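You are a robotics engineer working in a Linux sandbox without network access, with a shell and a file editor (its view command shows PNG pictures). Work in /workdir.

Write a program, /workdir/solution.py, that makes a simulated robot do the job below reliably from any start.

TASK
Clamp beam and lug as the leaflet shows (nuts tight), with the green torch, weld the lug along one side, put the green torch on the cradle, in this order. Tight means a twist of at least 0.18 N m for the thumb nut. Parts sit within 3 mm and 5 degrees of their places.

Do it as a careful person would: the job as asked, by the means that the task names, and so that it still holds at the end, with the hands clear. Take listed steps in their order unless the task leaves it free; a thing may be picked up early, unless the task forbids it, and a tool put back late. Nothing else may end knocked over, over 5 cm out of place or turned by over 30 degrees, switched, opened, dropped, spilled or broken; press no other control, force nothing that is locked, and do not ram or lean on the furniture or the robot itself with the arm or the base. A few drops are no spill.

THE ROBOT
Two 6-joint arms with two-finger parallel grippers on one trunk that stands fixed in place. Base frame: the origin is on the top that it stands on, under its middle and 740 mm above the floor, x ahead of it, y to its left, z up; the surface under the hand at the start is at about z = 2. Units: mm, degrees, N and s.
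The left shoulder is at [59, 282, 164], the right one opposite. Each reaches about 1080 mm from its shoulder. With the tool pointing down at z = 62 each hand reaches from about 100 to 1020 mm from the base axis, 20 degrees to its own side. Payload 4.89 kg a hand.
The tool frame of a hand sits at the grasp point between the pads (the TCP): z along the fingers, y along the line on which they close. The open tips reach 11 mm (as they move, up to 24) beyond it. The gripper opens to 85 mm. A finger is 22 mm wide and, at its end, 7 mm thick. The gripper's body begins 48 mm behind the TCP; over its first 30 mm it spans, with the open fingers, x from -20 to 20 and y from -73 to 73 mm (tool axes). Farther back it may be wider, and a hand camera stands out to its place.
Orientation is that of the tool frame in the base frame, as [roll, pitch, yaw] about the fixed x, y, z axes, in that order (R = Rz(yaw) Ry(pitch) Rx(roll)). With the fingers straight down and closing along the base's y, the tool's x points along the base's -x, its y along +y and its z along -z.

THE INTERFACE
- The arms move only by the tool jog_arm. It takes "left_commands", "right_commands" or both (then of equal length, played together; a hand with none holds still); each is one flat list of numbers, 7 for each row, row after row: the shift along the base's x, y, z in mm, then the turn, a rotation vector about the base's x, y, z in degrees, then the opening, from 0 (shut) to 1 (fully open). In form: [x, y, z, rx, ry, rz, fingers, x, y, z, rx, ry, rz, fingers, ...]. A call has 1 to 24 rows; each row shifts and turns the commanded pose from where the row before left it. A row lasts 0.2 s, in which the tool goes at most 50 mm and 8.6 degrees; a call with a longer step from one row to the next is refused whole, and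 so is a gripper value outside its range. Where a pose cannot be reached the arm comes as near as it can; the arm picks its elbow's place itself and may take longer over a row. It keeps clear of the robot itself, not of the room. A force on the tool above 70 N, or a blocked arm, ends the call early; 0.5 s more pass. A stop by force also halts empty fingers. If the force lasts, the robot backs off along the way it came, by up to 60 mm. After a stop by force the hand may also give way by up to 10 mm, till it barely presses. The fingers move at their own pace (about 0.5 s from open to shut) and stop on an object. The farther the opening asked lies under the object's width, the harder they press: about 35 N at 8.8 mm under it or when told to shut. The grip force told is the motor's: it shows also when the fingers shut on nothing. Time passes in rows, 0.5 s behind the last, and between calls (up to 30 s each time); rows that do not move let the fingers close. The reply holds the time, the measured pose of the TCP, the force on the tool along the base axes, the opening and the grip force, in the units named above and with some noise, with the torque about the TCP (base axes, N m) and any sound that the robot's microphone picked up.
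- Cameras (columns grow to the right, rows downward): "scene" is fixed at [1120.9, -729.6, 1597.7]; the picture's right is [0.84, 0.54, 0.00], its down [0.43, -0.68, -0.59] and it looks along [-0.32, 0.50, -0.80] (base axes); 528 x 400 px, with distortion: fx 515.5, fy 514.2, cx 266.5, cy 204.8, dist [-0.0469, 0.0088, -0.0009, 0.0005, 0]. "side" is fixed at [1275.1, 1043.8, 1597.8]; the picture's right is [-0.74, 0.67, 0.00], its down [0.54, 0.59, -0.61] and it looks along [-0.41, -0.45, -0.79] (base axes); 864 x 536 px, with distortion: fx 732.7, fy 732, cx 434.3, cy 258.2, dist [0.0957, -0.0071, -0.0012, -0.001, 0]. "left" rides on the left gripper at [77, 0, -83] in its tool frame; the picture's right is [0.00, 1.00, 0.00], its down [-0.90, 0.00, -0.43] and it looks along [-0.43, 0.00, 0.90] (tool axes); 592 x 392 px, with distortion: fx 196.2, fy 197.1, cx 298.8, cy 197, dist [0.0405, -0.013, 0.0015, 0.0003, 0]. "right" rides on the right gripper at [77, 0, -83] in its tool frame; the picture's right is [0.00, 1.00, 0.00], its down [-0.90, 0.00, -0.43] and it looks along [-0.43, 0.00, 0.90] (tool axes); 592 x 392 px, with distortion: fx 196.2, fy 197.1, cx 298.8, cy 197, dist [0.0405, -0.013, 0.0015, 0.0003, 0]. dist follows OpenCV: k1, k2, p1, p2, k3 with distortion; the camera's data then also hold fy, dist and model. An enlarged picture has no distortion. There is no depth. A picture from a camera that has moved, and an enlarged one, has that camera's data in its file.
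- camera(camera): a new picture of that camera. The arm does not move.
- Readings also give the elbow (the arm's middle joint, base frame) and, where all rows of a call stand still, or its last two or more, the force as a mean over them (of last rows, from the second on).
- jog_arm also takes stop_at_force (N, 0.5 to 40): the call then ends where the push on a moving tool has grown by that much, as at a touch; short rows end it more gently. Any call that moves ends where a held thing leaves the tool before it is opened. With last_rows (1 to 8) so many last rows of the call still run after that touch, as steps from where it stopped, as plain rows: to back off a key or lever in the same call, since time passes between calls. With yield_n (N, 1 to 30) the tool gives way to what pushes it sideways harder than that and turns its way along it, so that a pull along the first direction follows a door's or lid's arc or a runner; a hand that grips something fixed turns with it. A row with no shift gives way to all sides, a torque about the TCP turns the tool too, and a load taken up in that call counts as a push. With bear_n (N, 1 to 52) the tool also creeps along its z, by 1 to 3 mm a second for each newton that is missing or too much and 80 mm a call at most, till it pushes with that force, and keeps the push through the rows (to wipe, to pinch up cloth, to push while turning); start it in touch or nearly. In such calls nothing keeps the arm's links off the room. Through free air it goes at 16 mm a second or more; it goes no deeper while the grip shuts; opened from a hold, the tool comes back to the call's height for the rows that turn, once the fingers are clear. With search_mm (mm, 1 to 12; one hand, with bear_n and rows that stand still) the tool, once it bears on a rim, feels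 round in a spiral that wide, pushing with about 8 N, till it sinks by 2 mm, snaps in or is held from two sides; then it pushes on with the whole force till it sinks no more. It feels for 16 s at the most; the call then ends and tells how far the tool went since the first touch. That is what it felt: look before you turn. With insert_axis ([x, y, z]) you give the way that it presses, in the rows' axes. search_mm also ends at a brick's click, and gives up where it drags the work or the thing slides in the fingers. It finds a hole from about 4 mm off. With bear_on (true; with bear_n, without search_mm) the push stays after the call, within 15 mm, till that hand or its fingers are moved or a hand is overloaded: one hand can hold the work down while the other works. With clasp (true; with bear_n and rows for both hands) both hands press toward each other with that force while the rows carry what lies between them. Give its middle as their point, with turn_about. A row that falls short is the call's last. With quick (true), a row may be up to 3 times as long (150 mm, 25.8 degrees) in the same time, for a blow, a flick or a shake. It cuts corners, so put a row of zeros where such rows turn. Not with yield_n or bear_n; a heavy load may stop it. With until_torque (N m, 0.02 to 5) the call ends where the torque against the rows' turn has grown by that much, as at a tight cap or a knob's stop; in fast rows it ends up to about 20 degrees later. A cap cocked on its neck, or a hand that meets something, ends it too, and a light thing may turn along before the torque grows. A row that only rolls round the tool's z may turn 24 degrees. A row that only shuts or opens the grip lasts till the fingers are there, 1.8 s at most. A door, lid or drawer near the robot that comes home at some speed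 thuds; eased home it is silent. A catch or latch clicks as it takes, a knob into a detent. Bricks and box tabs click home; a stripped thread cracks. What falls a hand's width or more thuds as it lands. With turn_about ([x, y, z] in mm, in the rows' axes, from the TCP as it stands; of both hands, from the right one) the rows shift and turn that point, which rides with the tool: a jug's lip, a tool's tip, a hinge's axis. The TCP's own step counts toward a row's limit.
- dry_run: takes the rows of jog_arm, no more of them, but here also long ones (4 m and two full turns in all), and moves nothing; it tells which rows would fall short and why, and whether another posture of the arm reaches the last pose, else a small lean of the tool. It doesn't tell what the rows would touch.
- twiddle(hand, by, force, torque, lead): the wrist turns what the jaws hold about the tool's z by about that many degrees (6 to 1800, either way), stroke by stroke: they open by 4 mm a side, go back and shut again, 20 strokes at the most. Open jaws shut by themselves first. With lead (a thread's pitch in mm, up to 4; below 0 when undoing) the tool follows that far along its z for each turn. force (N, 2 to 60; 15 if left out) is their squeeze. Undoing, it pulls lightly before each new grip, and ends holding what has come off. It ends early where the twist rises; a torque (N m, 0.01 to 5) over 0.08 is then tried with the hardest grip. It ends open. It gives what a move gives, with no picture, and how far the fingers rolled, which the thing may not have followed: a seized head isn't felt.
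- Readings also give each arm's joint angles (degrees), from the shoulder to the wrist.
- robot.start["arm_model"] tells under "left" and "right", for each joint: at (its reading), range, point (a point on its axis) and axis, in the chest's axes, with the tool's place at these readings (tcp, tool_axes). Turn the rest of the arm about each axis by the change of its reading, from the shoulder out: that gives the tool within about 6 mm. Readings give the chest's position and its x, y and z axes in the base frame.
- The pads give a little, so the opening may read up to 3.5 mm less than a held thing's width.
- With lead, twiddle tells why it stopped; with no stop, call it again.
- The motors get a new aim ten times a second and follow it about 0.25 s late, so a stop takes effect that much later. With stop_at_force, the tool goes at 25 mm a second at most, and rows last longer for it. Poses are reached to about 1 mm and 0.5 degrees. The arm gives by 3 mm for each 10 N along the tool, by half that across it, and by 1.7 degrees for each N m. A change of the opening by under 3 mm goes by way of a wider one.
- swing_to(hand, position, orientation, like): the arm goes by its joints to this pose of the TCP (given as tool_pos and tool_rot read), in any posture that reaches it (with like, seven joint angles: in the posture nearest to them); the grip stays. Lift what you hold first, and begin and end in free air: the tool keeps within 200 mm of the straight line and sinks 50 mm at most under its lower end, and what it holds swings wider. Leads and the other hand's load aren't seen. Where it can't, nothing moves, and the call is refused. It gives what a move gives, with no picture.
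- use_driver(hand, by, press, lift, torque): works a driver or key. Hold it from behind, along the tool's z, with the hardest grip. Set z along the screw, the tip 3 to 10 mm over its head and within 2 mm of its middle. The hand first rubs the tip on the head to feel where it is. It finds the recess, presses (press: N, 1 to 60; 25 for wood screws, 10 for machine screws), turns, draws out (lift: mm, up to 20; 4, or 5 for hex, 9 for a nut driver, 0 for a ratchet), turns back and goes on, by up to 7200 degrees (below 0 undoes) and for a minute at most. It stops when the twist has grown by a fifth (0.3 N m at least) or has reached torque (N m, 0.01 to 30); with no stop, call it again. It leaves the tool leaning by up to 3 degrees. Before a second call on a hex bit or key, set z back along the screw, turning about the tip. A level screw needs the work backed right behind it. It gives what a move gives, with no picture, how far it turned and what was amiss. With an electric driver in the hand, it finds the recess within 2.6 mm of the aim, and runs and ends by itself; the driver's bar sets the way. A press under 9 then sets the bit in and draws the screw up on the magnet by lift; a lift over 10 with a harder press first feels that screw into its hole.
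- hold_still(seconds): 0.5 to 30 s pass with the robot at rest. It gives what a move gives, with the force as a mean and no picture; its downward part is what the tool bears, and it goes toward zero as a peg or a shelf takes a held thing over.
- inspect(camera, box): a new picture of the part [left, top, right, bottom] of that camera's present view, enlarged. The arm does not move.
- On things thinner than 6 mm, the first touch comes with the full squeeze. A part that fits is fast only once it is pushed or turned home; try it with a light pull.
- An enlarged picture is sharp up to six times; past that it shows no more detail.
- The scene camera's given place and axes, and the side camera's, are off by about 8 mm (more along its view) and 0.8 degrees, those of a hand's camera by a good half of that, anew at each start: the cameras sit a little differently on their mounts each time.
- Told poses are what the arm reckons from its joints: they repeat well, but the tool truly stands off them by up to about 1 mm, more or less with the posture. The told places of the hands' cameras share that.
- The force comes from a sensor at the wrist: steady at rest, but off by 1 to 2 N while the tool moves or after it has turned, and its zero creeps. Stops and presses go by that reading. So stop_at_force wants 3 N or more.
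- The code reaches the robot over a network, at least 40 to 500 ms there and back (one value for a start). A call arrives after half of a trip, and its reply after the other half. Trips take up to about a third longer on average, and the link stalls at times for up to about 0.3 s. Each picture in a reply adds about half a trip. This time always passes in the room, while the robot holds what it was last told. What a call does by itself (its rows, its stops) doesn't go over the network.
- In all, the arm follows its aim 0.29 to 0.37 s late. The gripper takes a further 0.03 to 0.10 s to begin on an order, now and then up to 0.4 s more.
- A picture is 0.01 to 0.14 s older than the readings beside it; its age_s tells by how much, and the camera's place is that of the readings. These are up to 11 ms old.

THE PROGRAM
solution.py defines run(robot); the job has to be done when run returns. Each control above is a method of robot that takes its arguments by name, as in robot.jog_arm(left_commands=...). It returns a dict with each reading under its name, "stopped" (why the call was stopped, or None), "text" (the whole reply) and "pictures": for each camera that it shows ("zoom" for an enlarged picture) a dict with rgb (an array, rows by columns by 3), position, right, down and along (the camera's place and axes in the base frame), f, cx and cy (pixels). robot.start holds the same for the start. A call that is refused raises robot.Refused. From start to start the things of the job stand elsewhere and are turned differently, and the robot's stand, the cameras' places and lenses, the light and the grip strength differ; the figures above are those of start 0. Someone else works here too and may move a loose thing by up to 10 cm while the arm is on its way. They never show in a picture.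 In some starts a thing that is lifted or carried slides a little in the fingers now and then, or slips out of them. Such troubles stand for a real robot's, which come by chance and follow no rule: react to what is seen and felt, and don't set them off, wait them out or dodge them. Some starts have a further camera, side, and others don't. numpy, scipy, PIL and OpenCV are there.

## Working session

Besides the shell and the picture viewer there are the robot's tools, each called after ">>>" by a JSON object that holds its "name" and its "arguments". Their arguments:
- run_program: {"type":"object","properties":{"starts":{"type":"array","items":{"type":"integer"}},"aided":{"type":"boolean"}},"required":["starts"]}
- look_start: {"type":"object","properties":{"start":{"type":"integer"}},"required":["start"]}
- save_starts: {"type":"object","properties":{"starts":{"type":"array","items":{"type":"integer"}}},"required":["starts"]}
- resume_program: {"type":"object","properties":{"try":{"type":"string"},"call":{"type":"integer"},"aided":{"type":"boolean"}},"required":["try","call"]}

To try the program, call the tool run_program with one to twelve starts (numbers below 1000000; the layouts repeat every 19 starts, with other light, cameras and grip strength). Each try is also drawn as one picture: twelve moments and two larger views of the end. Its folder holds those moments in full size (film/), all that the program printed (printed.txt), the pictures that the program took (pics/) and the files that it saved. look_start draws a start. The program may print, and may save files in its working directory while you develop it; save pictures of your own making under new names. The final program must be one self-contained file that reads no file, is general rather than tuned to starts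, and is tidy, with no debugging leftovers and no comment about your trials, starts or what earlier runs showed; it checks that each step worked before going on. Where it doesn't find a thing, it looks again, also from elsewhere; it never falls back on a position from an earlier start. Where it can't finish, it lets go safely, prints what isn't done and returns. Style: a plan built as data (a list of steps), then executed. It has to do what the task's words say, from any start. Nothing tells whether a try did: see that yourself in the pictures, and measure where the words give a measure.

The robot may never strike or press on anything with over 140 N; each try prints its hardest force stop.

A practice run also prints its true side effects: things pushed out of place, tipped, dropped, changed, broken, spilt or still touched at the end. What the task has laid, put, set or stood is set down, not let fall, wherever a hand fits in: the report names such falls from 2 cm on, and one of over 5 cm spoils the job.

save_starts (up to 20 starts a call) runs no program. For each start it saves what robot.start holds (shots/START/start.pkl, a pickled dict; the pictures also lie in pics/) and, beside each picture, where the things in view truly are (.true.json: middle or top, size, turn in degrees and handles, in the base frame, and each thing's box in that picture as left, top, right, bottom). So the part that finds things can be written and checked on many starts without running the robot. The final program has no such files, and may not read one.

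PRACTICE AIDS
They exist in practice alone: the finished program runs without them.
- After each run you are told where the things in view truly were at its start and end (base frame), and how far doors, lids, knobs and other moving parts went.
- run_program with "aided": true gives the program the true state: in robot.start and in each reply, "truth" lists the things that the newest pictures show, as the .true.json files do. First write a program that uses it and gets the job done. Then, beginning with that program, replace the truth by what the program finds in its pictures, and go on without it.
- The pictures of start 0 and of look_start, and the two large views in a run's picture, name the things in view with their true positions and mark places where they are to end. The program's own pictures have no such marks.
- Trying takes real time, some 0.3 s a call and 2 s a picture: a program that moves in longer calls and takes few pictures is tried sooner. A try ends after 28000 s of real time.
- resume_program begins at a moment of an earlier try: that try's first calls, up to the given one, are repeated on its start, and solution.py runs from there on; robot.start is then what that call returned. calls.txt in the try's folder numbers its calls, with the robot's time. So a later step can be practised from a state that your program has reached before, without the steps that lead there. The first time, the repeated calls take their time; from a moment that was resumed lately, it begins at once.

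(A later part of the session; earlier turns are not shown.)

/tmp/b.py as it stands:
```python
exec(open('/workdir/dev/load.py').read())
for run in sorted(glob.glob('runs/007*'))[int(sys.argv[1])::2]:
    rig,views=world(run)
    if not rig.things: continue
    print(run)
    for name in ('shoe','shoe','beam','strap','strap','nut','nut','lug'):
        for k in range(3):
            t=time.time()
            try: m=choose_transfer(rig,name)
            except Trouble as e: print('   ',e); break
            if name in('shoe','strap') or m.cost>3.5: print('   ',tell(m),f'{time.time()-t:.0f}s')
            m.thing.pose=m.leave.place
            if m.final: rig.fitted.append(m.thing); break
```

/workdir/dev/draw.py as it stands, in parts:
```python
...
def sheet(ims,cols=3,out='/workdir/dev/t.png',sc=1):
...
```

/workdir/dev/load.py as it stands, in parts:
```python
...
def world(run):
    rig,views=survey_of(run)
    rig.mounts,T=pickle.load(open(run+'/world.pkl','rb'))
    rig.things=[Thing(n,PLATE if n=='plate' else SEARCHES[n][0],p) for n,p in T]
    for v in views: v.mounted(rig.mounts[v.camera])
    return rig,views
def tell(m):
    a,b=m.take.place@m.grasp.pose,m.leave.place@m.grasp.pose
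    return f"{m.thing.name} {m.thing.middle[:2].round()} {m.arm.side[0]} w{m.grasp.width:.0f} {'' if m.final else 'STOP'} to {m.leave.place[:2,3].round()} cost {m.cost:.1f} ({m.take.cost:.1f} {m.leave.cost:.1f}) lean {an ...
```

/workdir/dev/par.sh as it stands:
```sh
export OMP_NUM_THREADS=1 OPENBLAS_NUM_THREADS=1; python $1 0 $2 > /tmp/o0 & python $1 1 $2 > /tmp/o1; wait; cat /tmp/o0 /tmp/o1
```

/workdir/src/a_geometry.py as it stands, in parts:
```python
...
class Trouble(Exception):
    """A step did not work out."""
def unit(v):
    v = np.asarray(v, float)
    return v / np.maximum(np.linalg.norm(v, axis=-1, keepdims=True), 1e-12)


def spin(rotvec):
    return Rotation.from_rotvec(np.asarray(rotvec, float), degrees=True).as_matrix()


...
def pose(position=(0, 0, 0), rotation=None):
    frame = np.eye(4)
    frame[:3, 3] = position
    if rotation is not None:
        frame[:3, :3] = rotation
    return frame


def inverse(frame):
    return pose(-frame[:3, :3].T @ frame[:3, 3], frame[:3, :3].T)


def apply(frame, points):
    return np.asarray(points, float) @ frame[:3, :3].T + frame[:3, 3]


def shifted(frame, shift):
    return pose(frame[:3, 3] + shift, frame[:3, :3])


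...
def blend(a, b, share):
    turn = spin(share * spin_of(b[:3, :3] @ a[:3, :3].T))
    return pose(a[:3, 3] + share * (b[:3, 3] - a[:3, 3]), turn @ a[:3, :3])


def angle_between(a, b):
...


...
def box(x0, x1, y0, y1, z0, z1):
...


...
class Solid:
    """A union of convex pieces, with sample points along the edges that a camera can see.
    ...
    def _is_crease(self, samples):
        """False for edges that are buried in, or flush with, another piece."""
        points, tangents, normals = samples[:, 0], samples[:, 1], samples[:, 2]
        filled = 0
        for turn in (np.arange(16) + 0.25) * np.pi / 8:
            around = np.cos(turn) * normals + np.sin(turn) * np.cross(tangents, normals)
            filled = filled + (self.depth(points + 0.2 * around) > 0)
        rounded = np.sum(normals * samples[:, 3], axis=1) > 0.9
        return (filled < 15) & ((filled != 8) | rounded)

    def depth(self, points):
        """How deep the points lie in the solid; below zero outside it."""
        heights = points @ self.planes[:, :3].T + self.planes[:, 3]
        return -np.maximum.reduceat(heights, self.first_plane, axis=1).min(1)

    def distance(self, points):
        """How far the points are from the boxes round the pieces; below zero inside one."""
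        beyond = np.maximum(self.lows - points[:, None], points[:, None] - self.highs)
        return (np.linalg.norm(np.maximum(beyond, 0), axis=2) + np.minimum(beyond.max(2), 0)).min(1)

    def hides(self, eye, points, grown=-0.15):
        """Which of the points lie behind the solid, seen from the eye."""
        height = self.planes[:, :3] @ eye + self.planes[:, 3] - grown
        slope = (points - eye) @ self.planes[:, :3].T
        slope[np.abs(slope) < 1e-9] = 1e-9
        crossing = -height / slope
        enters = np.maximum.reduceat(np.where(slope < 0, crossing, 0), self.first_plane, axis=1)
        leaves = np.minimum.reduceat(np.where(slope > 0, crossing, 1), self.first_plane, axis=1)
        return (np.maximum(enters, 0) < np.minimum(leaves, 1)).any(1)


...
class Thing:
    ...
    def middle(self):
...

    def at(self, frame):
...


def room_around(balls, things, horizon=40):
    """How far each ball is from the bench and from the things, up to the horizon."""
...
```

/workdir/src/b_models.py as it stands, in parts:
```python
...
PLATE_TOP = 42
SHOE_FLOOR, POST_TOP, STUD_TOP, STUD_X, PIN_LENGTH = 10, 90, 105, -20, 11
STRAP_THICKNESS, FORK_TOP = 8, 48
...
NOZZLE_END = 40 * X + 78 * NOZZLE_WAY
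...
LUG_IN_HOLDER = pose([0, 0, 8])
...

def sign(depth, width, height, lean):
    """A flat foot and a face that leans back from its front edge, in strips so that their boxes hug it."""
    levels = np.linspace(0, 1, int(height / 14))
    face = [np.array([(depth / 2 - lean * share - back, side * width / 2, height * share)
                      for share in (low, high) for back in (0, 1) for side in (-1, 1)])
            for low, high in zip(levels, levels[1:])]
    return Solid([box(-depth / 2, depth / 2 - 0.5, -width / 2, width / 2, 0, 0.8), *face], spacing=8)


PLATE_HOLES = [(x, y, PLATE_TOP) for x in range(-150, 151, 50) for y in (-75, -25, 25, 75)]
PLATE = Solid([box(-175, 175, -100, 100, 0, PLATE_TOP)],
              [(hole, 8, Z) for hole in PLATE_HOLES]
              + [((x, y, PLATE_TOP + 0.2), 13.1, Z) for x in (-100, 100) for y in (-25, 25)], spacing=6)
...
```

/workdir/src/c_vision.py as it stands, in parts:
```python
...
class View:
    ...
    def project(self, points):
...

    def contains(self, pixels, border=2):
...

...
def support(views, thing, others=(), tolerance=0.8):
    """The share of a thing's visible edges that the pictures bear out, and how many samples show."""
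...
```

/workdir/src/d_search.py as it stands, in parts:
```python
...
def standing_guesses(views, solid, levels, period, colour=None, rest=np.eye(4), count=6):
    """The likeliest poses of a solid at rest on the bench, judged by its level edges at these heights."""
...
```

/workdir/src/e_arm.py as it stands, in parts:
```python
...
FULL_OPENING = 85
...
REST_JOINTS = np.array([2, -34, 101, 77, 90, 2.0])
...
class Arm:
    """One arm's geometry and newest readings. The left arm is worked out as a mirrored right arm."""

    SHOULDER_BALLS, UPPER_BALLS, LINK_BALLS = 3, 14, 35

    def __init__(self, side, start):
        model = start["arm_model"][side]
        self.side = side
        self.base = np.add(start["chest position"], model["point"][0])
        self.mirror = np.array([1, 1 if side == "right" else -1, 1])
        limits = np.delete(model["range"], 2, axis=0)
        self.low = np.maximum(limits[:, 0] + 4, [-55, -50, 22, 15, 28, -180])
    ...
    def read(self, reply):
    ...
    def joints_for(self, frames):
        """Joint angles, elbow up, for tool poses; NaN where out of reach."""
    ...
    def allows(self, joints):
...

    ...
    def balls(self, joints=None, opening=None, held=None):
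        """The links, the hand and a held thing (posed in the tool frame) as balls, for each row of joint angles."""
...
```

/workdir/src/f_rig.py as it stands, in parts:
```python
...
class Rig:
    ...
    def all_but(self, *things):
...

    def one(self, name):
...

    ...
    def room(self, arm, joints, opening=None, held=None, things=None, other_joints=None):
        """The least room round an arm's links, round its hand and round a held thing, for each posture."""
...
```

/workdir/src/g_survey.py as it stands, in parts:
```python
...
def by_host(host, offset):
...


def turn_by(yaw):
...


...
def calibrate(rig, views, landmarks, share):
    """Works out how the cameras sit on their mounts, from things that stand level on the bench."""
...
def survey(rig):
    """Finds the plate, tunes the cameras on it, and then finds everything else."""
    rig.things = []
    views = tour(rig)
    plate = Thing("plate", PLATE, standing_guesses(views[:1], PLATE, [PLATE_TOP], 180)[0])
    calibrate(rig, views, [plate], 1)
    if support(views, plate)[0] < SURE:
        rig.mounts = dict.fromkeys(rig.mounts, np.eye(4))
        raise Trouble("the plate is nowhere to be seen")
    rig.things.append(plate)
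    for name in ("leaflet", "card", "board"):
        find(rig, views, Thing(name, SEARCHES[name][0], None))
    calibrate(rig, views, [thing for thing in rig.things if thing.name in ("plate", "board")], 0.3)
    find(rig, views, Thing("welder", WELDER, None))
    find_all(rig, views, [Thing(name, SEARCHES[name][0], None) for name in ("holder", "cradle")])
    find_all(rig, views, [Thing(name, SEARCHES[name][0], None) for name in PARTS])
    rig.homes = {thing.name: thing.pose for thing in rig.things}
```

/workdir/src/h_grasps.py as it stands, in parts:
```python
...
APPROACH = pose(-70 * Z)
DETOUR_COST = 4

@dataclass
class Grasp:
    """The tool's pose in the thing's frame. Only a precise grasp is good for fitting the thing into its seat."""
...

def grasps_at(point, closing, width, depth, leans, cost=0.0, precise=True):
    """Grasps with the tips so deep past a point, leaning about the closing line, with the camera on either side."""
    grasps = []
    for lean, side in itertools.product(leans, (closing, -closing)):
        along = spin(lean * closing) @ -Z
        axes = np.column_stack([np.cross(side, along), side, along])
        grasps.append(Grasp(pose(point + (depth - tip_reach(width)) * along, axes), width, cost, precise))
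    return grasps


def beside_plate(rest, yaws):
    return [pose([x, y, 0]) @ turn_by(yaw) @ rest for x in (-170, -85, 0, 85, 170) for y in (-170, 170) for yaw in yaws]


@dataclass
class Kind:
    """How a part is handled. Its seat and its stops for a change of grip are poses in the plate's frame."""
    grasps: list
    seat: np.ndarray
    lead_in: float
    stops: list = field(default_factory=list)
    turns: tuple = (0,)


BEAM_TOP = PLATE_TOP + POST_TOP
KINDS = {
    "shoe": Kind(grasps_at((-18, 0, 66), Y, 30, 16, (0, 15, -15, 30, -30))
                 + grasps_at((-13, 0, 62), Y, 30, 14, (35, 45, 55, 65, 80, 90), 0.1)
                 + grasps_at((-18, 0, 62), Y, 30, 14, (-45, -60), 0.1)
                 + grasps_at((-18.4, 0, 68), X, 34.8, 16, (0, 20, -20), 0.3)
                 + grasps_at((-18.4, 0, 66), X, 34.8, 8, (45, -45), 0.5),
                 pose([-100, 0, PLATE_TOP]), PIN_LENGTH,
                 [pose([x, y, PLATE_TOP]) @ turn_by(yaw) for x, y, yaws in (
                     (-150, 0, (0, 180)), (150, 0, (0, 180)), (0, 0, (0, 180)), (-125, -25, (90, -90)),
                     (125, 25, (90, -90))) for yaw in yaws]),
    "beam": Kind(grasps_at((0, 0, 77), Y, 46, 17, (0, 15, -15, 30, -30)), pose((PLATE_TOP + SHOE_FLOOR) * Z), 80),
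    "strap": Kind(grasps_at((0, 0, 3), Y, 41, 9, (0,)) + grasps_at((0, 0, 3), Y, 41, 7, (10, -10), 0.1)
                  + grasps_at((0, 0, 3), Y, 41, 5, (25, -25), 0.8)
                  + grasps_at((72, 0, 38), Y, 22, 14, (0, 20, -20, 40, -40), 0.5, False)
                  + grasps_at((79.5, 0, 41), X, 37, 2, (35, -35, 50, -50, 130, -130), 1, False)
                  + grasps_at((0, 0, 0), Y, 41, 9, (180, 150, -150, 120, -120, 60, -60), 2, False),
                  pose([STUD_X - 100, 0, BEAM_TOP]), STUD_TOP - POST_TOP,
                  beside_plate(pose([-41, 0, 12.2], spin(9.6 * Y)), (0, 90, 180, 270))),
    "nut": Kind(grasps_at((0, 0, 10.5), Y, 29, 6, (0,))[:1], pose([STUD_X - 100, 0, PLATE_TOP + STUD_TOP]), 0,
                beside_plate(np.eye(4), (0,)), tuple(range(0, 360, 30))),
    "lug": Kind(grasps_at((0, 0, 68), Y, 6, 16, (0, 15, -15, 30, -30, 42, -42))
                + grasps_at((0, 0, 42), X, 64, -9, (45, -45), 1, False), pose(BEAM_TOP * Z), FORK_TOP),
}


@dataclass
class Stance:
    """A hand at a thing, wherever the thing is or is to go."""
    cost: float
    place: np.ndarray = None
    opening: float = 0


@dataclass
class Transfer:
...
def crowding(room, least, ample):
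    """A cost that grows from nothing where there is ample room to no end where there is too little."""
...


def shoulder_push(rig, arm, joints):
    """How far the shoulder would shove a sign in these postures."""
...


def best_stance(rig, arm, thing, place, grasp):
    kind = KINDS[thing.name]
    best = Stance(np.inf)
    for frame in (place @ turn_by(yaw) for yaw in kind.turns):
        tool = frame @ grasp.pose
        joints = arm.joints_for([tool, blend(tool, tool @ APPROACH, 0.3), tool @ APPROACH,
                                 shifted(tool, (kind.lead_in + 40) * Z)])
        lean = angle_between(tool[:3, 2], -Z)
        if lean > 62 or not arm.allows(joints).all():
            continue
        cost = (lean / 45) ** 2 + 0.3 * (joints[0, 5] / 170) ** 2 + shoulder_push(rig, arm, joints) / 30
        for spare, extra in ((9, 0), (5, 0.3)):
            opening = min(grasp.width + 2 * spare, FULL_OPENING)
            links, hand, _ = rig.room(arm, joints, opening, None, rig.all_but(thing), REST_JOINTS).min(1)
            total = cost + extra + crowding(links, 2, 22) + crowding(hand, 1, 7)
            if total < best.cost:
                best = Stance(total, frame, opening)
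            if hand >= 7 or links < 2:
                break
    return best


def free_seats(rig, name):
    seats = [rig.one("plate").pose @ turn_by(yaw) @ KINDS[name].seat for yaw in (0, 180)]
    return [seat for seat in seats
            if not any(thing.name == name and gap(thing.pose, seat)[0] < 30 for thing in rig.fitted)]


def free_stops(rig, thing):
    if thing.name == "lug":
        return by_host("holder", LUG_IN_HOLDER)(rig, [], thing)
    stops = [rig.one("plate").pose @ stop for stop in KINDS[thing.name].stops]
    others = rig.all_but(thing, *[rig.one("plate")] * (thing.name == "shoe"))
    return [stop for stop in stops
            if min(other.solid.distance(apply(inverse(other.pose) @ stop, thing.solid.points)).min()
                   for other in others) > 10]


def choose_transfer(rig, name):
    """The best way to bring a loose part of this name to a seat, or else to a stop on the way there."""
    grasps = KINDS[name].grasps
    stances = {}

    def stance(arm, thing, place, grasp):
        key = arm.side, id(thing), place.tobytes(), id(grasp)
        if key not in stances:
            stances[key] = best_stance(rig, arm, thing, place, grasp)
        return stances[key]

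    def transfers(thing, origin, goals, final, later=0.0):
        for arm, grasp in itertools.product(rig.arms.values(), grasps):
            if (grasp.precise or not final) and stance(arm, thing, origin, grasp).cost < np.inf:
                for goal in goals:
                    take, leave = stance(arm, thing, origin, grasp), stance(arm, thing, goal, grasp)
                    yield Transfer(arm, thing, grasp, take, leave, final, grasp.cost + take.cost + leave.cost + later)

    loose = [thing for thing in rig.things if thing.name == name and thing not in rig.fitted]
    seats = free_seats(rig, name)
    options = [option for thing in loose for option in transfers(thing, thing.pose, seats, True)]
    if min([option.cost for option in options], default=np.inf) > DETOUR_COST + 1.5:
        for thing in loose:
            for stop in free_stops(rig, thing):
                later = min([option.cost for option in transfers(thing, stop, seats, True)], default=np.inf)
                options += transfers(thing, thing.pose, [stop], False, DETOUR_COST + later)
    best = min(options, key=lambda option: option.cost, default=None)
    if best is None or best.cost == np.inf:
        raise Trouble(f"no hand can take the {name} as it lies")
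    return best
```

```bash
cd /workdir && python - <<'E'
import re
p='src/h_grasps.py'; s=open(p).read()
a=s.index('def beside_plate'); b=s.index('@dataclass\nclass Stance')
s=s[:a]+'''def beside_plate(rest, yaws):
    return [pose([x, y, 0]) @ turn_by(yaw) @ rest for x in (-170, -85, 0, 85, 170) for y in (-170, 170) for yaw in yaws]


def on_plate(rest, places, yaws):
    return [pose([x, y, PLATE_TOP]) @ turn_by(yaw) @ rest for x, y in places for yaw in yaws]


@dataclass
class Kind:
    """How a part is handled.

    Its seat and its stops for a change of grip are poses in the plate's frame. The stops come in tiers,
    each one change of grip farther from the seat. lead_in is how far it goes down into its seat.
    """
    grasps: list
    seat: np.ndarray
    lead_in: float
    stops: list = field(default_factory=list)
    turns: tuple = (0,)


BEAM_TOP = PLATE_TOP + POST_TOP
KINDS = {
    "shoe": Kind(grasps_at((-18, 0, 66), Y, 30, 16, (0, 15, -15, 30, -30))
                 + grasps_at((-13, 0, 62), Y, 30, 14, (35, 45, 55), 0.1)
                 + grasps_at((-18, 0, 62), Y, 30, 14, (-45, -60), 0.1)
                 + grasps_at((-18.4, 0, 68), X, 34.8, 16, (0, 20, -20), 0.3)
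                 + grasps_at((-18.4, 0, 66), X, 34.8, 8, (35, -35, 45, -45, 55, -55), 0.5)
                 + grasps_at((-13, 0, 52), Y, 30, 12, (70, 90, 105), 0.2, False)
                 + grasps_at((-13, 0, 72), Y, 30, 12, (70, 90, 110), 0.6, False)
                 + grasps_at((12, 0, 18), Y, 68, 10, (70, 90, 110), 0.5, False)
                 + grasps_at((12, 0, 5), Z, 10, 9, (0,), 0.6, False, -X)
                 + grasps_at((-18.4, 0, 55), X, 34.8, 8, (70, -70, 90, -90), 0.6, False),
                 pose([-100, 0, PLATE_TOP]), PIN_LENGTH,
                 [on_plate(np.eye(4), [(-150, 0), (0, 0), (150, 0)], (0, 180))
                  + on_plate(np.eye(4), [(-125, -25), (125, 25)], (90, -90))
                  + on_plate(pose([47, 0, 35.8], spin(-90 * Y)), [(-100, 0), (100, 0)], range(0, 360, 45)),
                  on_plate(pose([0, 15, 34], spin(90 * X)), [(-100, 0), (100, 0)], range(0, 360, 45))
                  + on_plate(pose([0, -15, 34], spin(-90 * X)), [(-100, 0), (100, 0)], range(0, 360, 45))]),
    "beam": Kind(grasps_at((0, 0, 77), Y, 46, 17, (0, 15, -15, 30, -30)), pose((PLATE_TOP + SHOE_FLOOR) * Z), 80),
    "strap": Kind(grasps_at((0, 0, 3), Y, 41, 9, (0,)) + grasps_at((0, 0, 3), Y, 41, 7, (10, -10), 0.1)
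                  + grasps_at((0, 0, 3), Y, 41, 5, (25, -25), 0.8)
                  + grasps_at((72, 0, 38), Y, 22, 14, (0, 20, -20, 40, -40), 0.5, False)
                  + grasps_at((79.5, -7, 41), X, 37, 7, (35, 50, 60, 130), 1, False)
                  + grasps_at((79.5, 7, 41), X, 37, 7, (-35, -50, -60, -130), 1, False)
                  + grasps_at((36, 0, 4), Z, 8, 6, (90, -90), 0.5, False, X)
                  + grasps_at((0, 0, 0), Y, 41, 9, (180, 150, -150, 120, -120, 60, -60), 2, False),
                  pose([STUD_X - 100, 0, BEAM_TOP]), STUD_TOP - POST_TOP,
                  [beside_plate(pose([-41, 0, 12.2], spin(9.6 * Y)), (0, 90, 180, 270)),
                   beside_plate(pose([-41, 0, 20.5], spin(5 * Y) @ spin(95 * X)), (0, 90, 180, 270))
                   + beside_plate(pose([-41, 0, 20.5], spin(5 * Y) @ spin(-95 * X)), (0, 90, 180, 270))]),
    "nut": Kind(grasps_at((0, 0, 10.5), Y, 29, 6, (0,))[:1], pose([STUD_X - 100, 0, PLATE_TOP + STUD_TOP]), 0,
                [beside_plate(np.eye(4), (0,))], tuple(range(0, 360, 30))),
    "lug": Kind(grasps_at((0, 0, 68), Y, 6, 16, (0, 15, -15, 30, -30, 42, -42))
                + grasps_at((0, 0, 42), X, 64, -9, (45, -45), 1, False), pose(BEAM_TOP * Z), FORK_TOP),
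}


'''+s[b:]
s=s.replace('def grasps_at(point, closing, width, depth, leans, cost=0.0, precise=True):','def grasps_at(point, closing, width, depth, leans, cost=0.0, precise=True, pointing=-Z):').replace('along = spin(lean * closing) @ -Z','along = spin(lean * closing) @ pointing')
a=s.index('def free_stops')
s=s[:a]+'''def free_stops(rig, thing):
    """Tier by tier, the stops where nothing else is in the way."""
    if thing.name == "lug":
        yield by_host("holder", LUG_IN_HOLDER)(rig, [], thing)
    plate = rig.one("plate")
    for tier in KINDS[thing.name].stops:
        yield [stop for stop in (plate.pose @ stop for stop in tier)
               if min(other.solid.distance(apply(inverse(other.pose) @ stop, thing.solid.points)).min()
                      for other in rig.all_but(thing, plate)) > 10]


def choose_transfer(rig, name):
    """The best way to bring a loose part of this name to a seat, or else to a stop on the way there."""
    stances = {}

    def stance(arm, thing, place, grasp):
        key = arm.side, id(thing), place.tobytes(), id(grasp)
        if key not in stances:
            stances[key] = best_stance(rig, arm, thing, place, grasp)
        return stances[key]

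    def transfers(thing, origin, goals):
        """Each goal is a pose and the cost of going on from there."""
        for arm, grasp in itertools.product(rig.arms.values(), KINDS[name].grasps):
            for goal, later in goals:
                if (grasp.precise or later) and stance(arm, thing, origin, grasp).cost < np.inf:
                    take, leave = stance(arm, thing, origin, grasp), stance(arm, thing, goal, grasp)
                    yield Transfer(arm, thing, grasp, take, leave, not later, grasp.cost + take.cost + leave.cost + later)

    def least(options):
        return min([option.cost for option in options], default=np.inf)

    loose = [thing for thing in rig.things if thing.name == name and thing not in rig.fitted]
    seats = [(seat, 0) for seat in free_seats(rig, name)]
    options = [option for thing in loose for option in transfers(thing, thing.pose, seats)]
    for thing in loose:
        goals = seats
        for tier, stops in enumerate(free_stops(rig, thing), 1):
            if least(options) > tier * DETOUR_COST + 1.5:
                stops = [(stop, DETOUR_COST + least(transfers(thing, stop, goals))) for stop in stops]
                stops = sorted((stop for stop in stops if stop[1] < np.inf), key=lambda stop: stop[1])
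                options += transfers(thing, thing.pose, stops)
                goals = goals + stops[:12]
    if least(options) == np.inf:
        raise Trouble(f"no hand can take the {name} as it lies")
    return min(options, key=lambda option: option.cost)
'''
open(p,'w').write(s)
p='src/e_arm.py'; s=open(p).read()
s=s.replace("SHOULDER_BALLS, UPPER_BALLS, LINK_BALLS = 3, 14, 35","SHOULDER_BALLS, LINK_BALLS = 5, 35")
open(p,'w').write(s)
p='src/g_survey.py'; s=open(p).read()
s=s.replace('''    plate = Thing("plate", PLATE, standing_guesses(views[:1], PLATE, [PLATE_TOP], 180)[0])
    calibrate(rig, views, [plate], 1)
    if support''','''    plate = Thing("plate", PLATE, standing_guesses(views[:1], PLATE, [PLATE_TOP], 180)[0])
    calibrate(rig, views, [plate], 1)
    holes_apart = [plate.pose @ pose([x, y, 0]) for x in range(-100, 101, 50) for y in (-50, 0, 50)]
    plate.pose = max(holes_apart, key=lambda frame: support(views, plate.at(frame))[0])
    if support''')
open(p,'w').write(s)
E
sed -i 's/    if not rig.things: continue/    if not rig.things: continue\n    if "24" in run: rig.one("plate").pose[1,3]-=50/' /tmp/b.py; time sh dev/par.sh /tmp/b.py
```

```text
runs/007_start19
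    shoe [376.  33.] l w30 STOP to [522. 118.] cost 6.4 (0.0 0.0) lean 0 0 12s
    shoe [489. 151.] r w30  to [490. 351.] cost 2.2 (1.1 1.0) lean 45 45 1s
    shoe [648. 155.] l w10 STOP to [456. 118.] cost 6.8 (0.0 0.0) lean 0 0 3s
    shoe [489. 151.] l w30  to [489. 151.] cost 2.2 (1.0 1.1) lean 45 45 1s
    strap [666. -40.] l w41  to [489. 131.] cost 0.4 (0.1 0.2) lean 13 10 2s
    strap [ 587. -180.] l w41  to [490. 371.] cost 1.1 (0.1 0.9) lean 13 10 1s
runs/007_start21
    shoe [ 409. -150.] r w30  to [489. 250.] cost 0.0 (0.0 0.0) lean 3 0 2s
    no hand can take the shoe as it lies
    strap [651. -63.] l w41  to [489.  30.] cost 0.1 (0.0 0.0) lean 9 0 2s
    strap [364.  12.] r w22 STOP to [319. 109.] cost 7.6 (2.9 0.1) lean 10 10 5s
    strap [319. 152.] l w41  to [489. 270.] cost 0.2 (0.1 0.1) lean 10 0 1s
runs/007_start23
    shoe [670. -70.] l w30  to [489.  50.] cost 0.1 (0.0 0.0) lean 4 0 2s
    shoe [ 659. -261.] l w30  to [489. 250.] cost 0.3 (0.1 0.2) lean 15 15 1s
    strap [ 395. -198.] r w41  to [489.  30.] cost 0.1 (0.1 0.0) lean 10 0 2s
    strap [373. -47.] l w41  to [489. 270.] cost 0.1 (0.1 0.1) lean 9 0 1s
runs/007_start26
    shoe [610. -85.] l w30  to [490. 300.] cost 0.1 (0.0 0.1) lean 0 0 2s
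    shoe [ 397. -169.] l w68 STOP to [443. 100.] cost 6.7 (0.0 0.0) lean 0 0 5s
    shoe [490. 100.] l w30  to [490. 100.] cost 2.2 (1.0 1.1) lean 45 45 1s
    strap [470. -95.] l w41  to [490. 320.] cost 0.1 (0.0 0.1) lean 1 0 2s
    strap [356. 256.] r w22 STOP to [320. 244.] cost 5.0 (0.4 0.1) lean 9 10 5s
    strap [320. 287.] r w41  to [490.  80.] cost 0.1 (0.1 0.0) lean 10 0 1s
    no hand can take the nut as it lies
runs/007_start29
    shoe [610. -34.] l w30  to [489. 151.] cost 0.2 (0.0 0.1) lean 0 0 1s
    shoe [ 693. -154.] l w30 STOP to [442. 351.] cost 6.7 (0.2 0.1) lean 15 15 3s
    shoe [489. 351.] l w30  to [489. 351.] cost 2.2 (1.0 1.1) lean 45 45 1s
    strap [ 379. -100.] r w41  to [489. 131.] cost 0.1 (0.1 0.0) lean 10 0 2s
    strap [350. 119.] l w41  to [489. 371.] cost 2.2 (1.2 0.8) lean 1 10 1s
runs/007_start32
    shoe [703.  11.] l w30 STOP to [442. 299.] cost 6.4 (0.0 0.0) lean 0 0 9s
    shoe [489. 299.] l w30  to [489.  99.] cost 2.2 (1.0 1.1) lean 45 45 1s
    no hand can take the shoe as it lies
    strap [ 404. -115.] l w41  to [489. 319.] cost 0.1 (0.0 0.1) lean 10 0 2s
    strap [ 685. -133.] l w22 STOP to [700. 284.] cost 4.7 (0.1 0.1) lean 10 10 3s
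    strap [657. 284.] l w41  to [489.  79.] cost 0.1 (0.0 0.0) lean 10 0 1s
runs/007_start22
    shoe [ 610. -119.] l w30  to [490. 350.] cost 0.1 (0.0 0.1) lean 0 0 2s
    shoe [614. 105.] l w10 STOP to [457. 117.] cost 6.8 (0.0 0.0) lean 7 0 4s
    shoe [490. 150.] l w30  to [490. 150.] cost 2.2 (1.0 1.1) lean 45 45 1s
    strap [ 539. -123.] l w41  to [490. 130.] cost 0.1 (0.0 0.1) lean 0 0 2s
    strap [ 395. -105.] l w41  to [490. 370.] cost 0.2 (0.1 0.1) lean 10 0 1s
runs/007_start24
    shoe [681. -15.] l w30  to [490. 350.] cost 0.1 (0.0 0.1) lean 4 0 2s
    shoe [421.  26.] r w68 STOP to [457. 116.] cost 6.7 (0.0 0.0) lean 0 0 4s
    shoe [490. 150.] l w30  to [490. 150.] cost 2.2 (1.0 1.1) lean 45 45 1s
    strap [553. -33.] l w41  to [490. 130.] cost 0.1 (0.0 0.1) lean 4 0 2s
    strap [ 635. -153.] l w41  to [490. 370.] cost 0.4 (0.1 0.1) lean 10 10 1s
runs/007_start27
    shoe [ 684. -190.] l w30 STOP to [443. 349.] cost 6.7 (0.2 0.1) lean 15 15 13s
    shoe [490. 349.] l w30  to [491. 149.] cost 2.2 (1.0 1.1) lean 45 45 1s
    shoe [629.  97.] l w10 STOP to [443. 349.] cost 6.9 (0.0 0.1) lean 0 0 4s
    shoe [490. 349.] l w30  to [490. 349.] cost 2.2 (1.0 1.1) lean 45 45 1s
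    strap [302. 341.] r w41  to [491. 129.] cost 0.2 (0.1 0.0) lean 10 0 2s
    strap [ 565. -202.] l w8 STOP to [620. 334.] cost 12.8 (0.2 0.0) lean 12 7 10s
    strap [660. 315.] l w37 STOP to [620.  79.] cost 8.1 (1.1 1.9) lean 35 60 4s
    strap [663.  79.] l w41  to [490. 369.] cost 0.2 (0.0 0.1) lean 10 0 1s
runs/007_start31
    shoe [635. -48.] l w68 STOP to [536. 250.] cost 6.7 (0.0 0.0) lean 0 0 13s
    shoe [489. 250.] r w30  to [490.  50.] cost 2.1 (1.0 1.0) lean 45 45 1s
    shoe [ 600. -356.] l w68 STOP to [442. 250.] cost 7.2 (0.2 0.2) lean 21 20 4s
    shoe [489. 250.] l w30  to [489. 250.] cost 2.3 (1.0 1.2) lean 45 45 1s
    strap [ 382. -202.] l w41  to [490.  30.] cost 0.4 (0.4 0.0) lean 10 0 2s
    strap [376. -90.] l w41  to [489. 270.] cost 0.8 (0.6 0.1) lean 0 10 1s
runs/007_start33
    shoe [691. -18.] l w30  to [490. 350.] cost 0.1 (0.0 0.1) lean 2 0 2s
    shoe [672. -78.] l w30  to [490. 150.] cost 1.6 (0.4 1.1) lean 30 45 1s
    strap [387. -17.] l w41  to [490. 370.] cost 0.2 (0.1 0.1) lean 10 0 2s
    strap [527. -28.] l w41  to [489. 130.] cost 0.4 (0.3 0.1) lean 0 0 1s
real	1m36.343s
user	3m6.987s
sys	0m0.568s
```

```bash
cd /workdir && cat >> dev/load.py <<'E'
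def why(rig,arm,thing,place,g,spare=5):
    tool=place@g.pose
    joints = arm.joints_for([tool, blend(tool, tool @ APPROACH, 0.3), tool @ APPROACH, shifted(tool, (KINDS[thing.name].lead_in+40) * Z)])
    head=f'{arm.side[0]} w{g.width:.0f} lean {angle_between(tool[:3,2],-Z):.0f} q{joints[0].round()}'
    if not arm.allows(joints).all(): return head+' joints'
    b=arm.balls(joints,g.width+2*spare)[:,5:]
    out=[]
    for t in rig.all_but(thing)+[None]:
        r=room_around(b,[t] if t else [])
        k=np.unravel_index(r.argmin(),r.shape)
        out.append((round(float(r.min())-0.1*(t is None),1),t.name if t else 'bench',int(k[0]),int(k[1]+5-35)))
    return f"{head} {sorted(out)[:2]} {rig.room(arm, joints, g.width+2*spare, None, rig.all_but(thing), REST_JOINTS).min(1)[:2].round()}"
E
cat > /tmp/c.py <<'E'
exec(open('/workdir/dev/load.py').read())
for r,name,xy in (('21','shoe',(619,-331)),('32','shoe',(731,-278)),('26','nut',(459,480)),('26','nut',(642,347))):
    rig,views=world('runs/007_start'+r)
    t=min([t for t in rig.things if t.name==name],key=lambda t:np.linalg.norm(t.middle[:2]-xy))
    print(r,t.middle,t.pose[:3,2],t.pose[:3,0])
    if name=='nut':
        for yaw in (0,60,120): print('  ',why(rig,rig.arms['left'],t,t.pose@turn_by(yaw),KINDS[name].grasps[0]))
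    else:
      for arm in rig.arms.values():
        for g in KINDS[name].grasps:
            if g.width==30 and round(angle_between((t.pose@g.pose)[:3,2],-Z)/5) in (0,9): print('  ',why(rig,arm,t,t.pose,g))
E
python /tmp/c.py
```

```text
21 [ 618.12 -330.97   29.98] [-0.85 -0.53  0.  ] [-0.    0.01  1.  ]
   l w30 lean 45 q[ 57.  nan  nan  nan 135.  88.] joints
   l w30 lean 45 q[ 57.  nan  nan  nan 135. -92.] joints
   l w30 lean 0 q[45. nan nan nan 90. 77.] joints
   l w30 lean 0 q[  45.   nan   nan   nan   90. -103.] joints
   l w30 lean 0 q[47. nan nan nan 90. 79.] joints
   l w30 lean 0 q[  47.   nan   nan   nan   90. -101.] joints
   r w30 lean 45 q[-22.  29. 139. 199.  56. -44.] joints
   r w30 lean 45 q[-22.  29. 139. 199.  56. 136.] joints
   r w30 lean 0 q[ -5.  23. 112. 135.  90. -37.] [(-35.4, 'leaflet', 0, -30), (11.7, 'bench', 0, 16)] [-35.  12.]
   r w30 lean 0 q[ -5.  23. 112. 135.  90. 143.] [(-35.4, 'leaflet', 0, -30), (11.7, 'bench', 0, 49)] [-35.  12.]
   r w30 lean 0 q[ -6.  21. 115. 136.  90. -38.] [(-34.3, 'leaflet', 0, -30), (11.8, 'bench', 0, 16)] [-34.  12.]
   r w30 lean 0 q[ -6.  21. 115. 136.  90. 142.] [(-34.3, 'leaflet', 0, -30), (11.8, 'bench', 0, 49)] [-34.  12.]
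32 [ 730.87 -278.47   30.29] [ 0.94 -0.35  0.  ] [-0.  0.  1.]
   l w30 lean 45 q[  35.   nan   nan   nan   80. -169.] joints
   l w30 lean 45 q[35. nan nan nan 80. 11.] joints
   l w30 lean 0 q[  38.   nan   nan   nan   90. -162.] joints
   l w30 lean 0 q[38. nan nan nan 90. 18.] joints
   l w30 lean 0 q[  38.   nan   nan   nan   90. -163.] joints
   l w30 lean 0 q[38. nan nan nan 90. 17.] joints
   r w30 lean 45 q[  -4.   65.   35.   57.   78. -168.] joints
   r w30 lean 45 q[-4. 65. 35. 57. 78. 12.] joints
   r w30 lean 0 q[   1.   37.   88.  125.   90. -159.] [(-52.3, 'leaflet', 0, -30), (12.2, 'bench', 0, 47)] [-52.  12.]
   r w30 lean 0 q[  1.  37.  88. 125.  90.  21.] [(-52.3, 'leaflet', 0, -30), (12.2, 'bench', 0, 18)] [-52.  12.]
   r w30 lean 0 q[  -0.   39.   85.  124.   90. -160.] [(-56.7, 'leaflet', 0, -30), (12.2, 'bench', 0, 47)] [-57.  12.]
   r w30 lean 0 q[ -0.  39.  85. 124.  90.  20.] [(-56.7, 'leaflet', 0, -30), (12.2, 'bench', 0, 18)] [-57.  12.]
26 [458.56 479.33   7.65] [ 0.06 -0.03  1.  ] [ 0.96 -0.27 -0.07]
   l w29 lean 4 q[-26.   8. 135. 140.  93. -42.] [(-12.6, 'torch', 0, 24), (3.6, 'bench', 0, 47)] [ 40. -13.]
   l w29 lean 4 q[-26.   8. 135. 140.  93.  18.] [(-6.1, 'torch', 0, 24), (2.7, 'bench', 0, 47)] [40. -6.]
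   l w29 lean 4 q[-26.   8. 135. 140.  93.  78.] [(-12.8, 'torch', 0, 55), (2.8, 'bench', 0, 49)] [ 40. -13.]
26 [641.73 346.74   7.9 ] [-0.02 -0.05  1.  ] [ 1.   -0.09  0.02]
   l w29 lean 3 q[ -5.  26. 108. 136.  93. -10.] [(3.4, 'bench', 0, 49), (3.5, 'beam', 0, 49)] [40.  4.]
   l w29 lean 3 q[ -5.  26. 108. 136.  93.  50.] [(4.1, 'bench', 0, 49), (4.2, 'beam', 0, 49)] [40.  4.]
   l w29 lean 3 q[ -5.  26. 108. 136.  93. 110.] [(3.5, 'bench', 0, 18), (3.6, 'beam', 0, 18)] [40.  4.]
```

```bash
cd /workdir && python - <<'E'
p='src/h_grasps.py'; s=open(p).read()
s=s.replace('''                 + grasps_at((12, 0, 18), Y, 68, 10, (70, 90, 110), 0.5, False)
                 + grasps_at((12, 0, 5), Z, 10, 9, (0,), 0.6, False, -X)
''','''                 + grasps_at((12, 0, 16), Y, 68, 10, (70, 90, 110, 125, 140), 0.5, False)
                 + grasps_at((14, 0, 5), Z, 10, 8, (0, 18, -18), 0.6, False, -X)
                 + grasps_at((19, 29, 15), Z, 30, 4, (20, 35), 1, False, -X)
                 + grasps_at((19, -29, 15), Z, 30, 4, (-20, -35), 1, False, -X)
''')
s=s.replace('''Kind(grasps_at((0, 0, 10.5), Y, 29, 6, (0,))[:1], pose([STUD_X - 100, 0, PLATE_TOP + STUD_TOP]), 0,
''','''Kind(grasps_at((0, 0, 10.5), Y, 29, 6, (0,))[:1] + grasps_at((0, 0, 12), Y, 29, 3, (20, 35), 0.5, False),
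                pose([STUD_X - 100, 0, PLATE_TOP + STUD_TOP]), 0,
''')
open(p,'w').write(s)
E
grep leaflet dev/layouts.txt | awk '{printf "%s %s %s | ", $2,$3,$8}'; cat > /tmp/c.py <<'E'
exec(open('/workdir/dev/load.py').read())
for r,name,xy in (('21','shoe',(619,-331)),('32','shoe',(731,-278)),('26','nut',(459,480))):
    rig,views=world('runs/007_start'+r)
    t=min([t for t in rig.things if t.name==name],key=lambda t:np.linalg.norm(t.middle[:2]-xy))
    rig.things=[x for x in rig.things if x is t or x.name!=name]
    print(r,t.middle,t.pose[:3,2],t.pose[:3,0])
    try: print(tell(choose_transfer(rig,name)))
    except Trouble as e: print(e)
    arm=rig.arms['left']
    if name=='shoe':
      for g in KINDS[name].grasps:
        w=why(rig,arm,t,t.pose,g)
        if 'joints' not in w and angle_between((t.pose@g.pose)[:3,2],-Z)<52: print('  ',w)
E
python /tmp/c.py
```

```text
(214.0, -113.0, 87.0 | (173.0, -66.0, 85.0 | (187.0, -142.0, 90.0 | (197.0, -92.0, 101.0 | (184.0, -143.0, 91.0 | (205.0, -67.0, 88.0 | (196.0, -66.0, 95.0 | (180.0, -118.0, 92.0 | (215.0, -102.0, 91.0 | (198.0, -45.0, 79.0 | (184.0, -66.0, 90.0 | (274.0, -161.0, 94.0 | (217.0, -201.0, 90.0 | (210.0, -99.0, 82.0 | (208.0, -101.0, 88.0 | (191.0, -100.0, 91.0 | (190.0, -93.0, 90.0 | (189.0, -130.0, 96.0 | (173.0, -60.0, 90.0 | 21 [ 618.12 -330.97   29.98] [-0.85 -0.53  0.  ] [-0.    0.01  1.  ]
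shoe [ 618. -331.] l w10 STOP to [522. 283.] cost 7.1 (0.2 0.2) lean 18 18
   l w10 lean 18 q[ 41.  62.  43. 122.  85. 164.] [(37.1, 'leaflet', 0, -25), (39.0, 'bench', 0, 47)] [37. 39.]
   l w10 lean 18 q[ 41.  62.  43. 122.  85. -16.] [(37.1, 'leaflet', 0, -25), (39.0, 'bench', 0, 18)] [37. 39.]
   l w30 lean 20 q[ 41.  55.  56. 130.  84. 164.] [(34.4, 'board', 0, 47), (39.9, 'bench', 0, -30)] [40. 34.]
   l w30 lean 20 q[ 41.  55.  56. 130.  84. -16.] [(34.4, 'board', 0, 18), (39.9, 'bench', 0, -30)] [40. 34.]
   l w30 lean 35 q[ 40.  52.  71. 157.  79. 165.] [(32.5, 'board', 0, 47), (39.9, 'bench', 0, -30)] [40. 33.]
   l w30 lean 35 q[ 40.  52.  71. 157.  79. -15.] [(32.5, 'board', 0, 18), (39.9, 'bench', 0, -30)] [40. 33.]
32 [ 730.87 -278.47   30.29] [ 0.94 -0.35  0.  ] [-0.  0.  1.]
shoe [ 731. -278.] l w30 STOP to [456.  66.] cost 8.6 (0.8 0.6) lean 35 35
   l w68 lean 20 q[  41.   64.   41.  124.   97. -161.] [(-10.5, 'leaflet', 0, -25), (36.1, 'strap', 0, 47)] [-10.  36.]
   l w68 lean 20 q[ 41.  64.  41. 124.  97.  19.] [(-10.5, 'leaflet', 0, -25), (36.1, 'strap', 0, 18)] [-10.  36.]
   l w68 lean 35 q[  42.   60.   56.  150.  102. -162.] [(7.5, 'leaflet', 0, -25), (36.6, 'bench', 0, 47)] [ 8. 37.]
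   l w68 lean 35 q[ 42.  60.  56. 150. 102.  18.] [(7.5, 'leaflet', 0, -25), (36.6, 'bench', 0, 18)] [ 8. 37.]
   l w68 lean 50 q[  43.   62.   63.  173.  107. -165.] [(-0.6, 'leaflet', 0, -25), (35.7, 'bench', 0, 47)] [-1. 36.]
   l w68 lean 50 q[ 43.  62.  63. 173. 107.  15.] [(-0.6, 'leaflet', 0, -25), (8.5, 'board', 0, 67)] [-1.  8.]
   l w30 lean 35 q[ 28.  64.  39. 108.  55. -81.] [(18.7, 'card', 0, -29), (23.4, 'leaflet', 0, -26)] [19. 40.]
   l w30 lean 35 q[ 28.  64.  39. 108.  55.  99.] [(18.7, 'card', 0, -29), (23.4, 'leaflet', 0, -26)] [19. 40.]
26 [458.56 479.33   7.65] [ 0.06 -0.03  1.  ] [ 0.96 -0.27 -0.07]
no hand can take the nut as it lies
```

```bash
cd /workdir && cat > /tmp/c.py <<'E'
exec(open('/workdir/dev/load.py').read())
rig,views=world('runs/007_start26')
t=min([t for t in rig.things if t.name=='nut'],key=lambda t:np.linalg.norm(t.middle[:2]-(459,480)))
t.pose=pose([*t.pose[:2,3],0])
print(apply(rig.one('torch').pose,NOZZLE_END))
for g in KINDS['nut'].grasps[::2]:
    for yaw in range(0,360,30):
        w=why(rig,rig.arms['left'],t,t.pose@turn_by(yaw),g)
        if 'joints' not in w: print(yaw,w)
ims=[]
for v in views:
    p,d=v.project(t.middle)
    if v.contains(p,20):
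        r=int(110*v.focal/d); c=cv2.getRectSubPix(v.rgb[...,::-1].copy(),(3*r,2*r),tuple(p)); ims.append(cv2.resize(c,(453,300),interpolation=cv2.INTER_CUBIC))
sheet(ims[:6])
E
python /tmp/c.py | cut -c1-150
```

```text
[438.59 479.45  30.1 ]
0 l w29 lean 0 q[-28.   6. 137. 144.  90. -28.] [(-11.2, 'torch', 0, 24), (5.5, 'bench', 0, 0)] [ 40. -11.]
30 l w29 lean 0 q[-28.   6. 137. 144.  90.   2.] [(-6.1, 'torch', 0, 24), (5.5, 'bench', 0, 0)] [40. -6.]
60 l w29 lean 0 q[-28.   6. 137. 144.  90.  32.] [(-6.7, 'torch', 1, 10), (5.5, 'bench', 0, 0)] [40. -7.]
90 l w29 lean 0 q[-28.   6. 137. 144.  90.  62.] [(-11.1, 'torch', 0, 55), (4.9, 'lug', 0, 28)] [ 40. -11.]
120 l w29 lean 0 q[-28.   6. 137. 144.  90.  92.] [(-11.7, 'torch', 3, 50), (5.5, 'bench', 0, 0)] [ 40. -12.]
150 l w29 lean 0 q[-28.   6. 137. 144.  90. 122.] [(-13.2, 'torch', 3, 56), (5.5, 'bench', 0, 0)] [ 40. -13.]
180 l w29 lean 0 q[-28.   6. 137. 144.  90. 152.] [(-11.2, 'torch', 0, 61), (5.5, 'bench', 0, 0)] [ 40. -11.]
240 l w29 lean 0 q[ -28.    6.  137.  144.   90. -148.] [(-6.7, 'torch', 1, 31), (5.5, 'bench', 0, 0)] [40. -7.]
270 l w29 lean 0 q[ -28.    6.  137.  144.   90. -118.] [(-11.1, 'torch', 0, 30), (4.9, 'lug', 0, 53)] [ 40. -11.]
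300 l w29 lean 0 q[-28.   6. 137. 144.  90. -88.] [(-11.7, 'torch', 3, 25), (5.5, 'bench', 0, 0)] [ 40. -12.]
330 l w29 lean 0 q[-28.   6. 137. 144.  90. -58.] [(-13.2, 'torch', 3, 19), (5.5, 'bench', 0, 0)] [ 40. -13.]
0 l w29 lean 20 q[-23.  15. 122. 118.  98. 158.] [(-7.7, 'torch', 1, 40), (4.5, 'cradle', 0, 68)] [40. -8.]
60 l w29 lean 20 q[ -34.   12.  126.  120.   81. -155.] [(-5.9, 'torch', 3, 31), (3.2, 'cradle', 0, 67)] [35. -6.]
90 l w29 lean 20 q[ -39.    8.  133.  128.   75. -131.] [(-8.1, 'torch', 3, 25), (4.2, 'welder', 0, -8)] [ 4. -8.]
120 l w29 lean 20 q[ -42.    4.  141.  141.   70. -103.] [(-12.7, 'torch', 3, 7), (-3.0, 'lug', 1, 59)] [ 24. -13.]
240 l w29 lean 20 q[-19.   8. 146. 169. 103.  39.] [(-6.6, 'torch', 3, 10), (-3.0, 'lug', 1, 28)] [40. -7.]
270 l w29 lean 20 q[-15.   9. 139. 154. 109.  74.] [(-6.5, 'torch', 3, 1), (4.6, 'lug', 0, 29)] [40. -7.]
300 l w29 lean 20 q[-15.  12. 131. 137. 109. 106.] [(-9.4, 'torch', 3, 33), (6.6, 'bench', 0, 48)] [40. -9.]
330 l w29 lean 20 q[-18.  14. 125. 125. 105. 134.] [(-13.0, 'torch', 3, 38), (6.6, 'bench', 0, 17)] [ 40. -13.]
0 l w29 lean 35 q[-20.  23. 110. 100. 101. 163.] [(-20.4, 'torch', 0, 63), (-9.9, 'cradle', 0, 63)] [ 40. -20.]
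60 l w29 lean 35 q[ -37.   19.  117.  104.   77. -161.] [(-19.6, 'torch', 0, 62), (-9.4, 'cradle', 0, 29)] [ 40. -20.]
90 l w29 lean 35 q[ -45.   13.  128.  115.   66. -141.] [(-30.5, 'welder', 0, -8), (-11.6, 'torch', 3, 27)] [-31. -12.]
270 l w29 lean 35 q[ -6.  16. 138. 158. 125.  82.] [(-9.5, 'plate', 0, 67), (-7.0, 'torch', 3, 0)] [40. -9.]
300 l w29 lean 35 q[ -8.  18. 126. 129. 122. 117.] [(-9.5, 'plate', 0, 67), (-9.1, 'torch', 3, 32)] [40. -9.]
330 l w29 lean 35 q[-13.  21. 115. 110. 113. 143.] [(-11.7, 'torch', 3, 33), (-7.8, 'cradle', 0, 60)] [ 40. -12.]
```

View /workdir/dev/t.png

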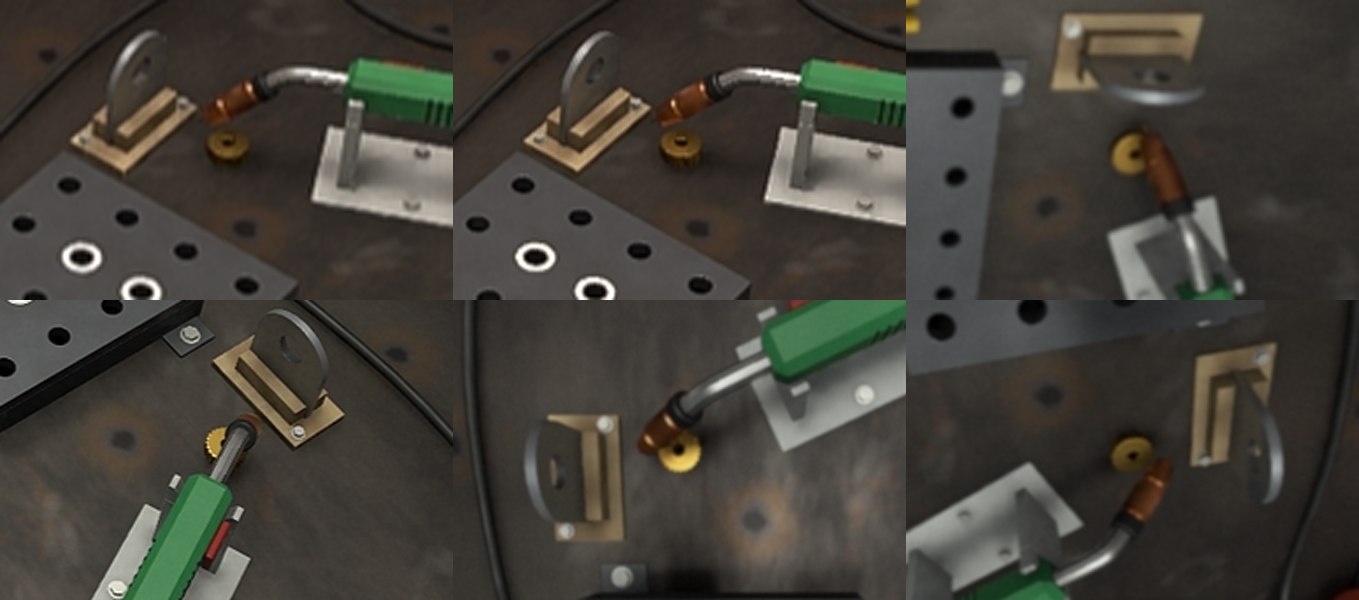

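```bash
cd /workdir && python - <<'E'
p='src/a_geometry.py'; s=open(p).read()
a=s.index('    def depth(self'); b=s.index('    def hides')
s=s[:a]+'''    def distance(self, points):
        """How far the points are from the solid at the least; below zero inside it."""
        heights = np.maximum.reduceat(points @ self.planes[:, :3].T + self.planes[:, 3], self.first_plane, axis=1)
        beyond = np.maximum(self.lows - points[:, None], points[:, None] - self.highs)
        from_boxes = np.linalg.norm(np.maximum(beyond, 0), axis=2) + np.minimum(beyond.max(2), 0)
        return np.maximum(heights, from_boxes).min(1)

'''+s[b:]
s=s.replace("(self.depth(points + 0.2 * around) > 0)","(self.distance(points + 0.2 * around) < 0)")
open(p,'w').write(s)
p='src/b_models.py'; s=open(p).read()
a=s.index('def sign('); b=s.index('PLATE_HOLES =')
s=s[:a]+'''def sign(depth, width, height, lean):
    """A flat foot, and a face that leans back from its front edge."""
    face = np.array([(depth / 2 - lean * share - back, side * width / 2, height * share)
                     for share in (0, 1) for back in (0, 1) for side in (-1, 1)])
    return Solid([box(-depth / 2, depth / 2 - 0.5, -width / 2, width / 2, 0, 0.8), face], spacing=8)


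'''+s[b:]
open('/tmp/b_models_try.py','w').write(s)
p='src/h_grasps.py'; s=open(p).read()
a=s.index('def best_stance'); b=s.index('def free_seats')
s=s[:a]+'''def best_stance(rig, arm, thing, place, grasp):
    kind = KINDS[thing.name]
    held = thing.at(inverse(grasp.pose))
    best = Stance(np.inf)
    for frame in (place @ turn_by(yaw) for yaw in kind.turns):
        tool = frame @ grasp.pose
        lean = angle_between(tool[:3, 2], -Z)
        lifts = [(kind.lead_in + 40) * Z]
        if thing.name == "nut" and not grasp.precise:
            lifts.append(12 * Z - 50 * unit(tool[:3, 2] * [1, 1, 0]))
        for lift in lifts if lean < 62 else ():
            joints = arm.joints_for([tool, blend(tool, tool @ APPROACH, 0.3), tool @ APPROACH,
                                     shifted(tool, lift / 2), shifted(tool, lift)])
            if not arm.allows(joints).all():
                continue
            cost = (lean / 45) ** 2 + 0.3 * (joints[0, 5] / 170) ** 2 + shoulder_push(rig, arm, joints) / 30
            for spare, extra in ((9, 0), (5, 0.3)):
                opening = min(grasp.width + 2 * spare, FULL_OPENING)
                links, hand, load = rig.room(arm, joints, opening, held, rig.all_but(thing), REST_JOINTS)
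                total = (cost + extra + crowding(links.min(), 2, 22) + crowding(hand.min(), 1, 7)
                         + crowding(load[3:].min(), -12, 2))
                if total < best.cost:
                    best = Stance(total, frame, opening, lift)
                if hand.min() >= 7 or links.min() < 2:
                    break
    return best


'''+s[b:]
s=s.replace("    opening: float = 0\n","    opening: float = 0\n    lift: np.ndarray = None\n")
s=s.replace("Y, 29, 3, (20, 35), 0.5, False)","Y, 29, 3, (15, 25, 35, 45), 0.5, False)").replace("tuple(range(0, 360, 30))","tuple(range(0, 360, 20))")
open(p,'w').write(s)
E
grep -n "\.depth(" src/*.py; cat > /tmp/c.py <<'E'
exec(open('/workdir/dev/load.py').read())
rig,views=world('runs/007_start26')
t=min([t for t in rig.things if t.name=='nut'],key=lambda t:np.linalg.norm(t.middle[:2]-(459,480)))
t.pose=pose([*t.pose[:2,3],0])
rig.things=[x for x in rig.things if x is t or x.name not in('nut','beam','strap')]
t0=time.time();m=choose_transfer(rig,'nut'); print(tell(m),m.take.lift,m.take.opening,time.time()-t0)
print(why(rig,m.arm,t,m.take.place,m.grasp))
E
python /tmp/c.py
```

```text
nut [458. 480.] l w29  to [490. 320.] cost 3.7 (3.7 0.0) lean 0 0 [ 0.  0. 40.] 47 0.5780093669891357
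l w29 lean 0 q[-28.   6. 137. 144.  90.  12.] [(0.7, 'torch', 1, 11), (5.5, 'bench', 0, 0)] [40.  1.]
```

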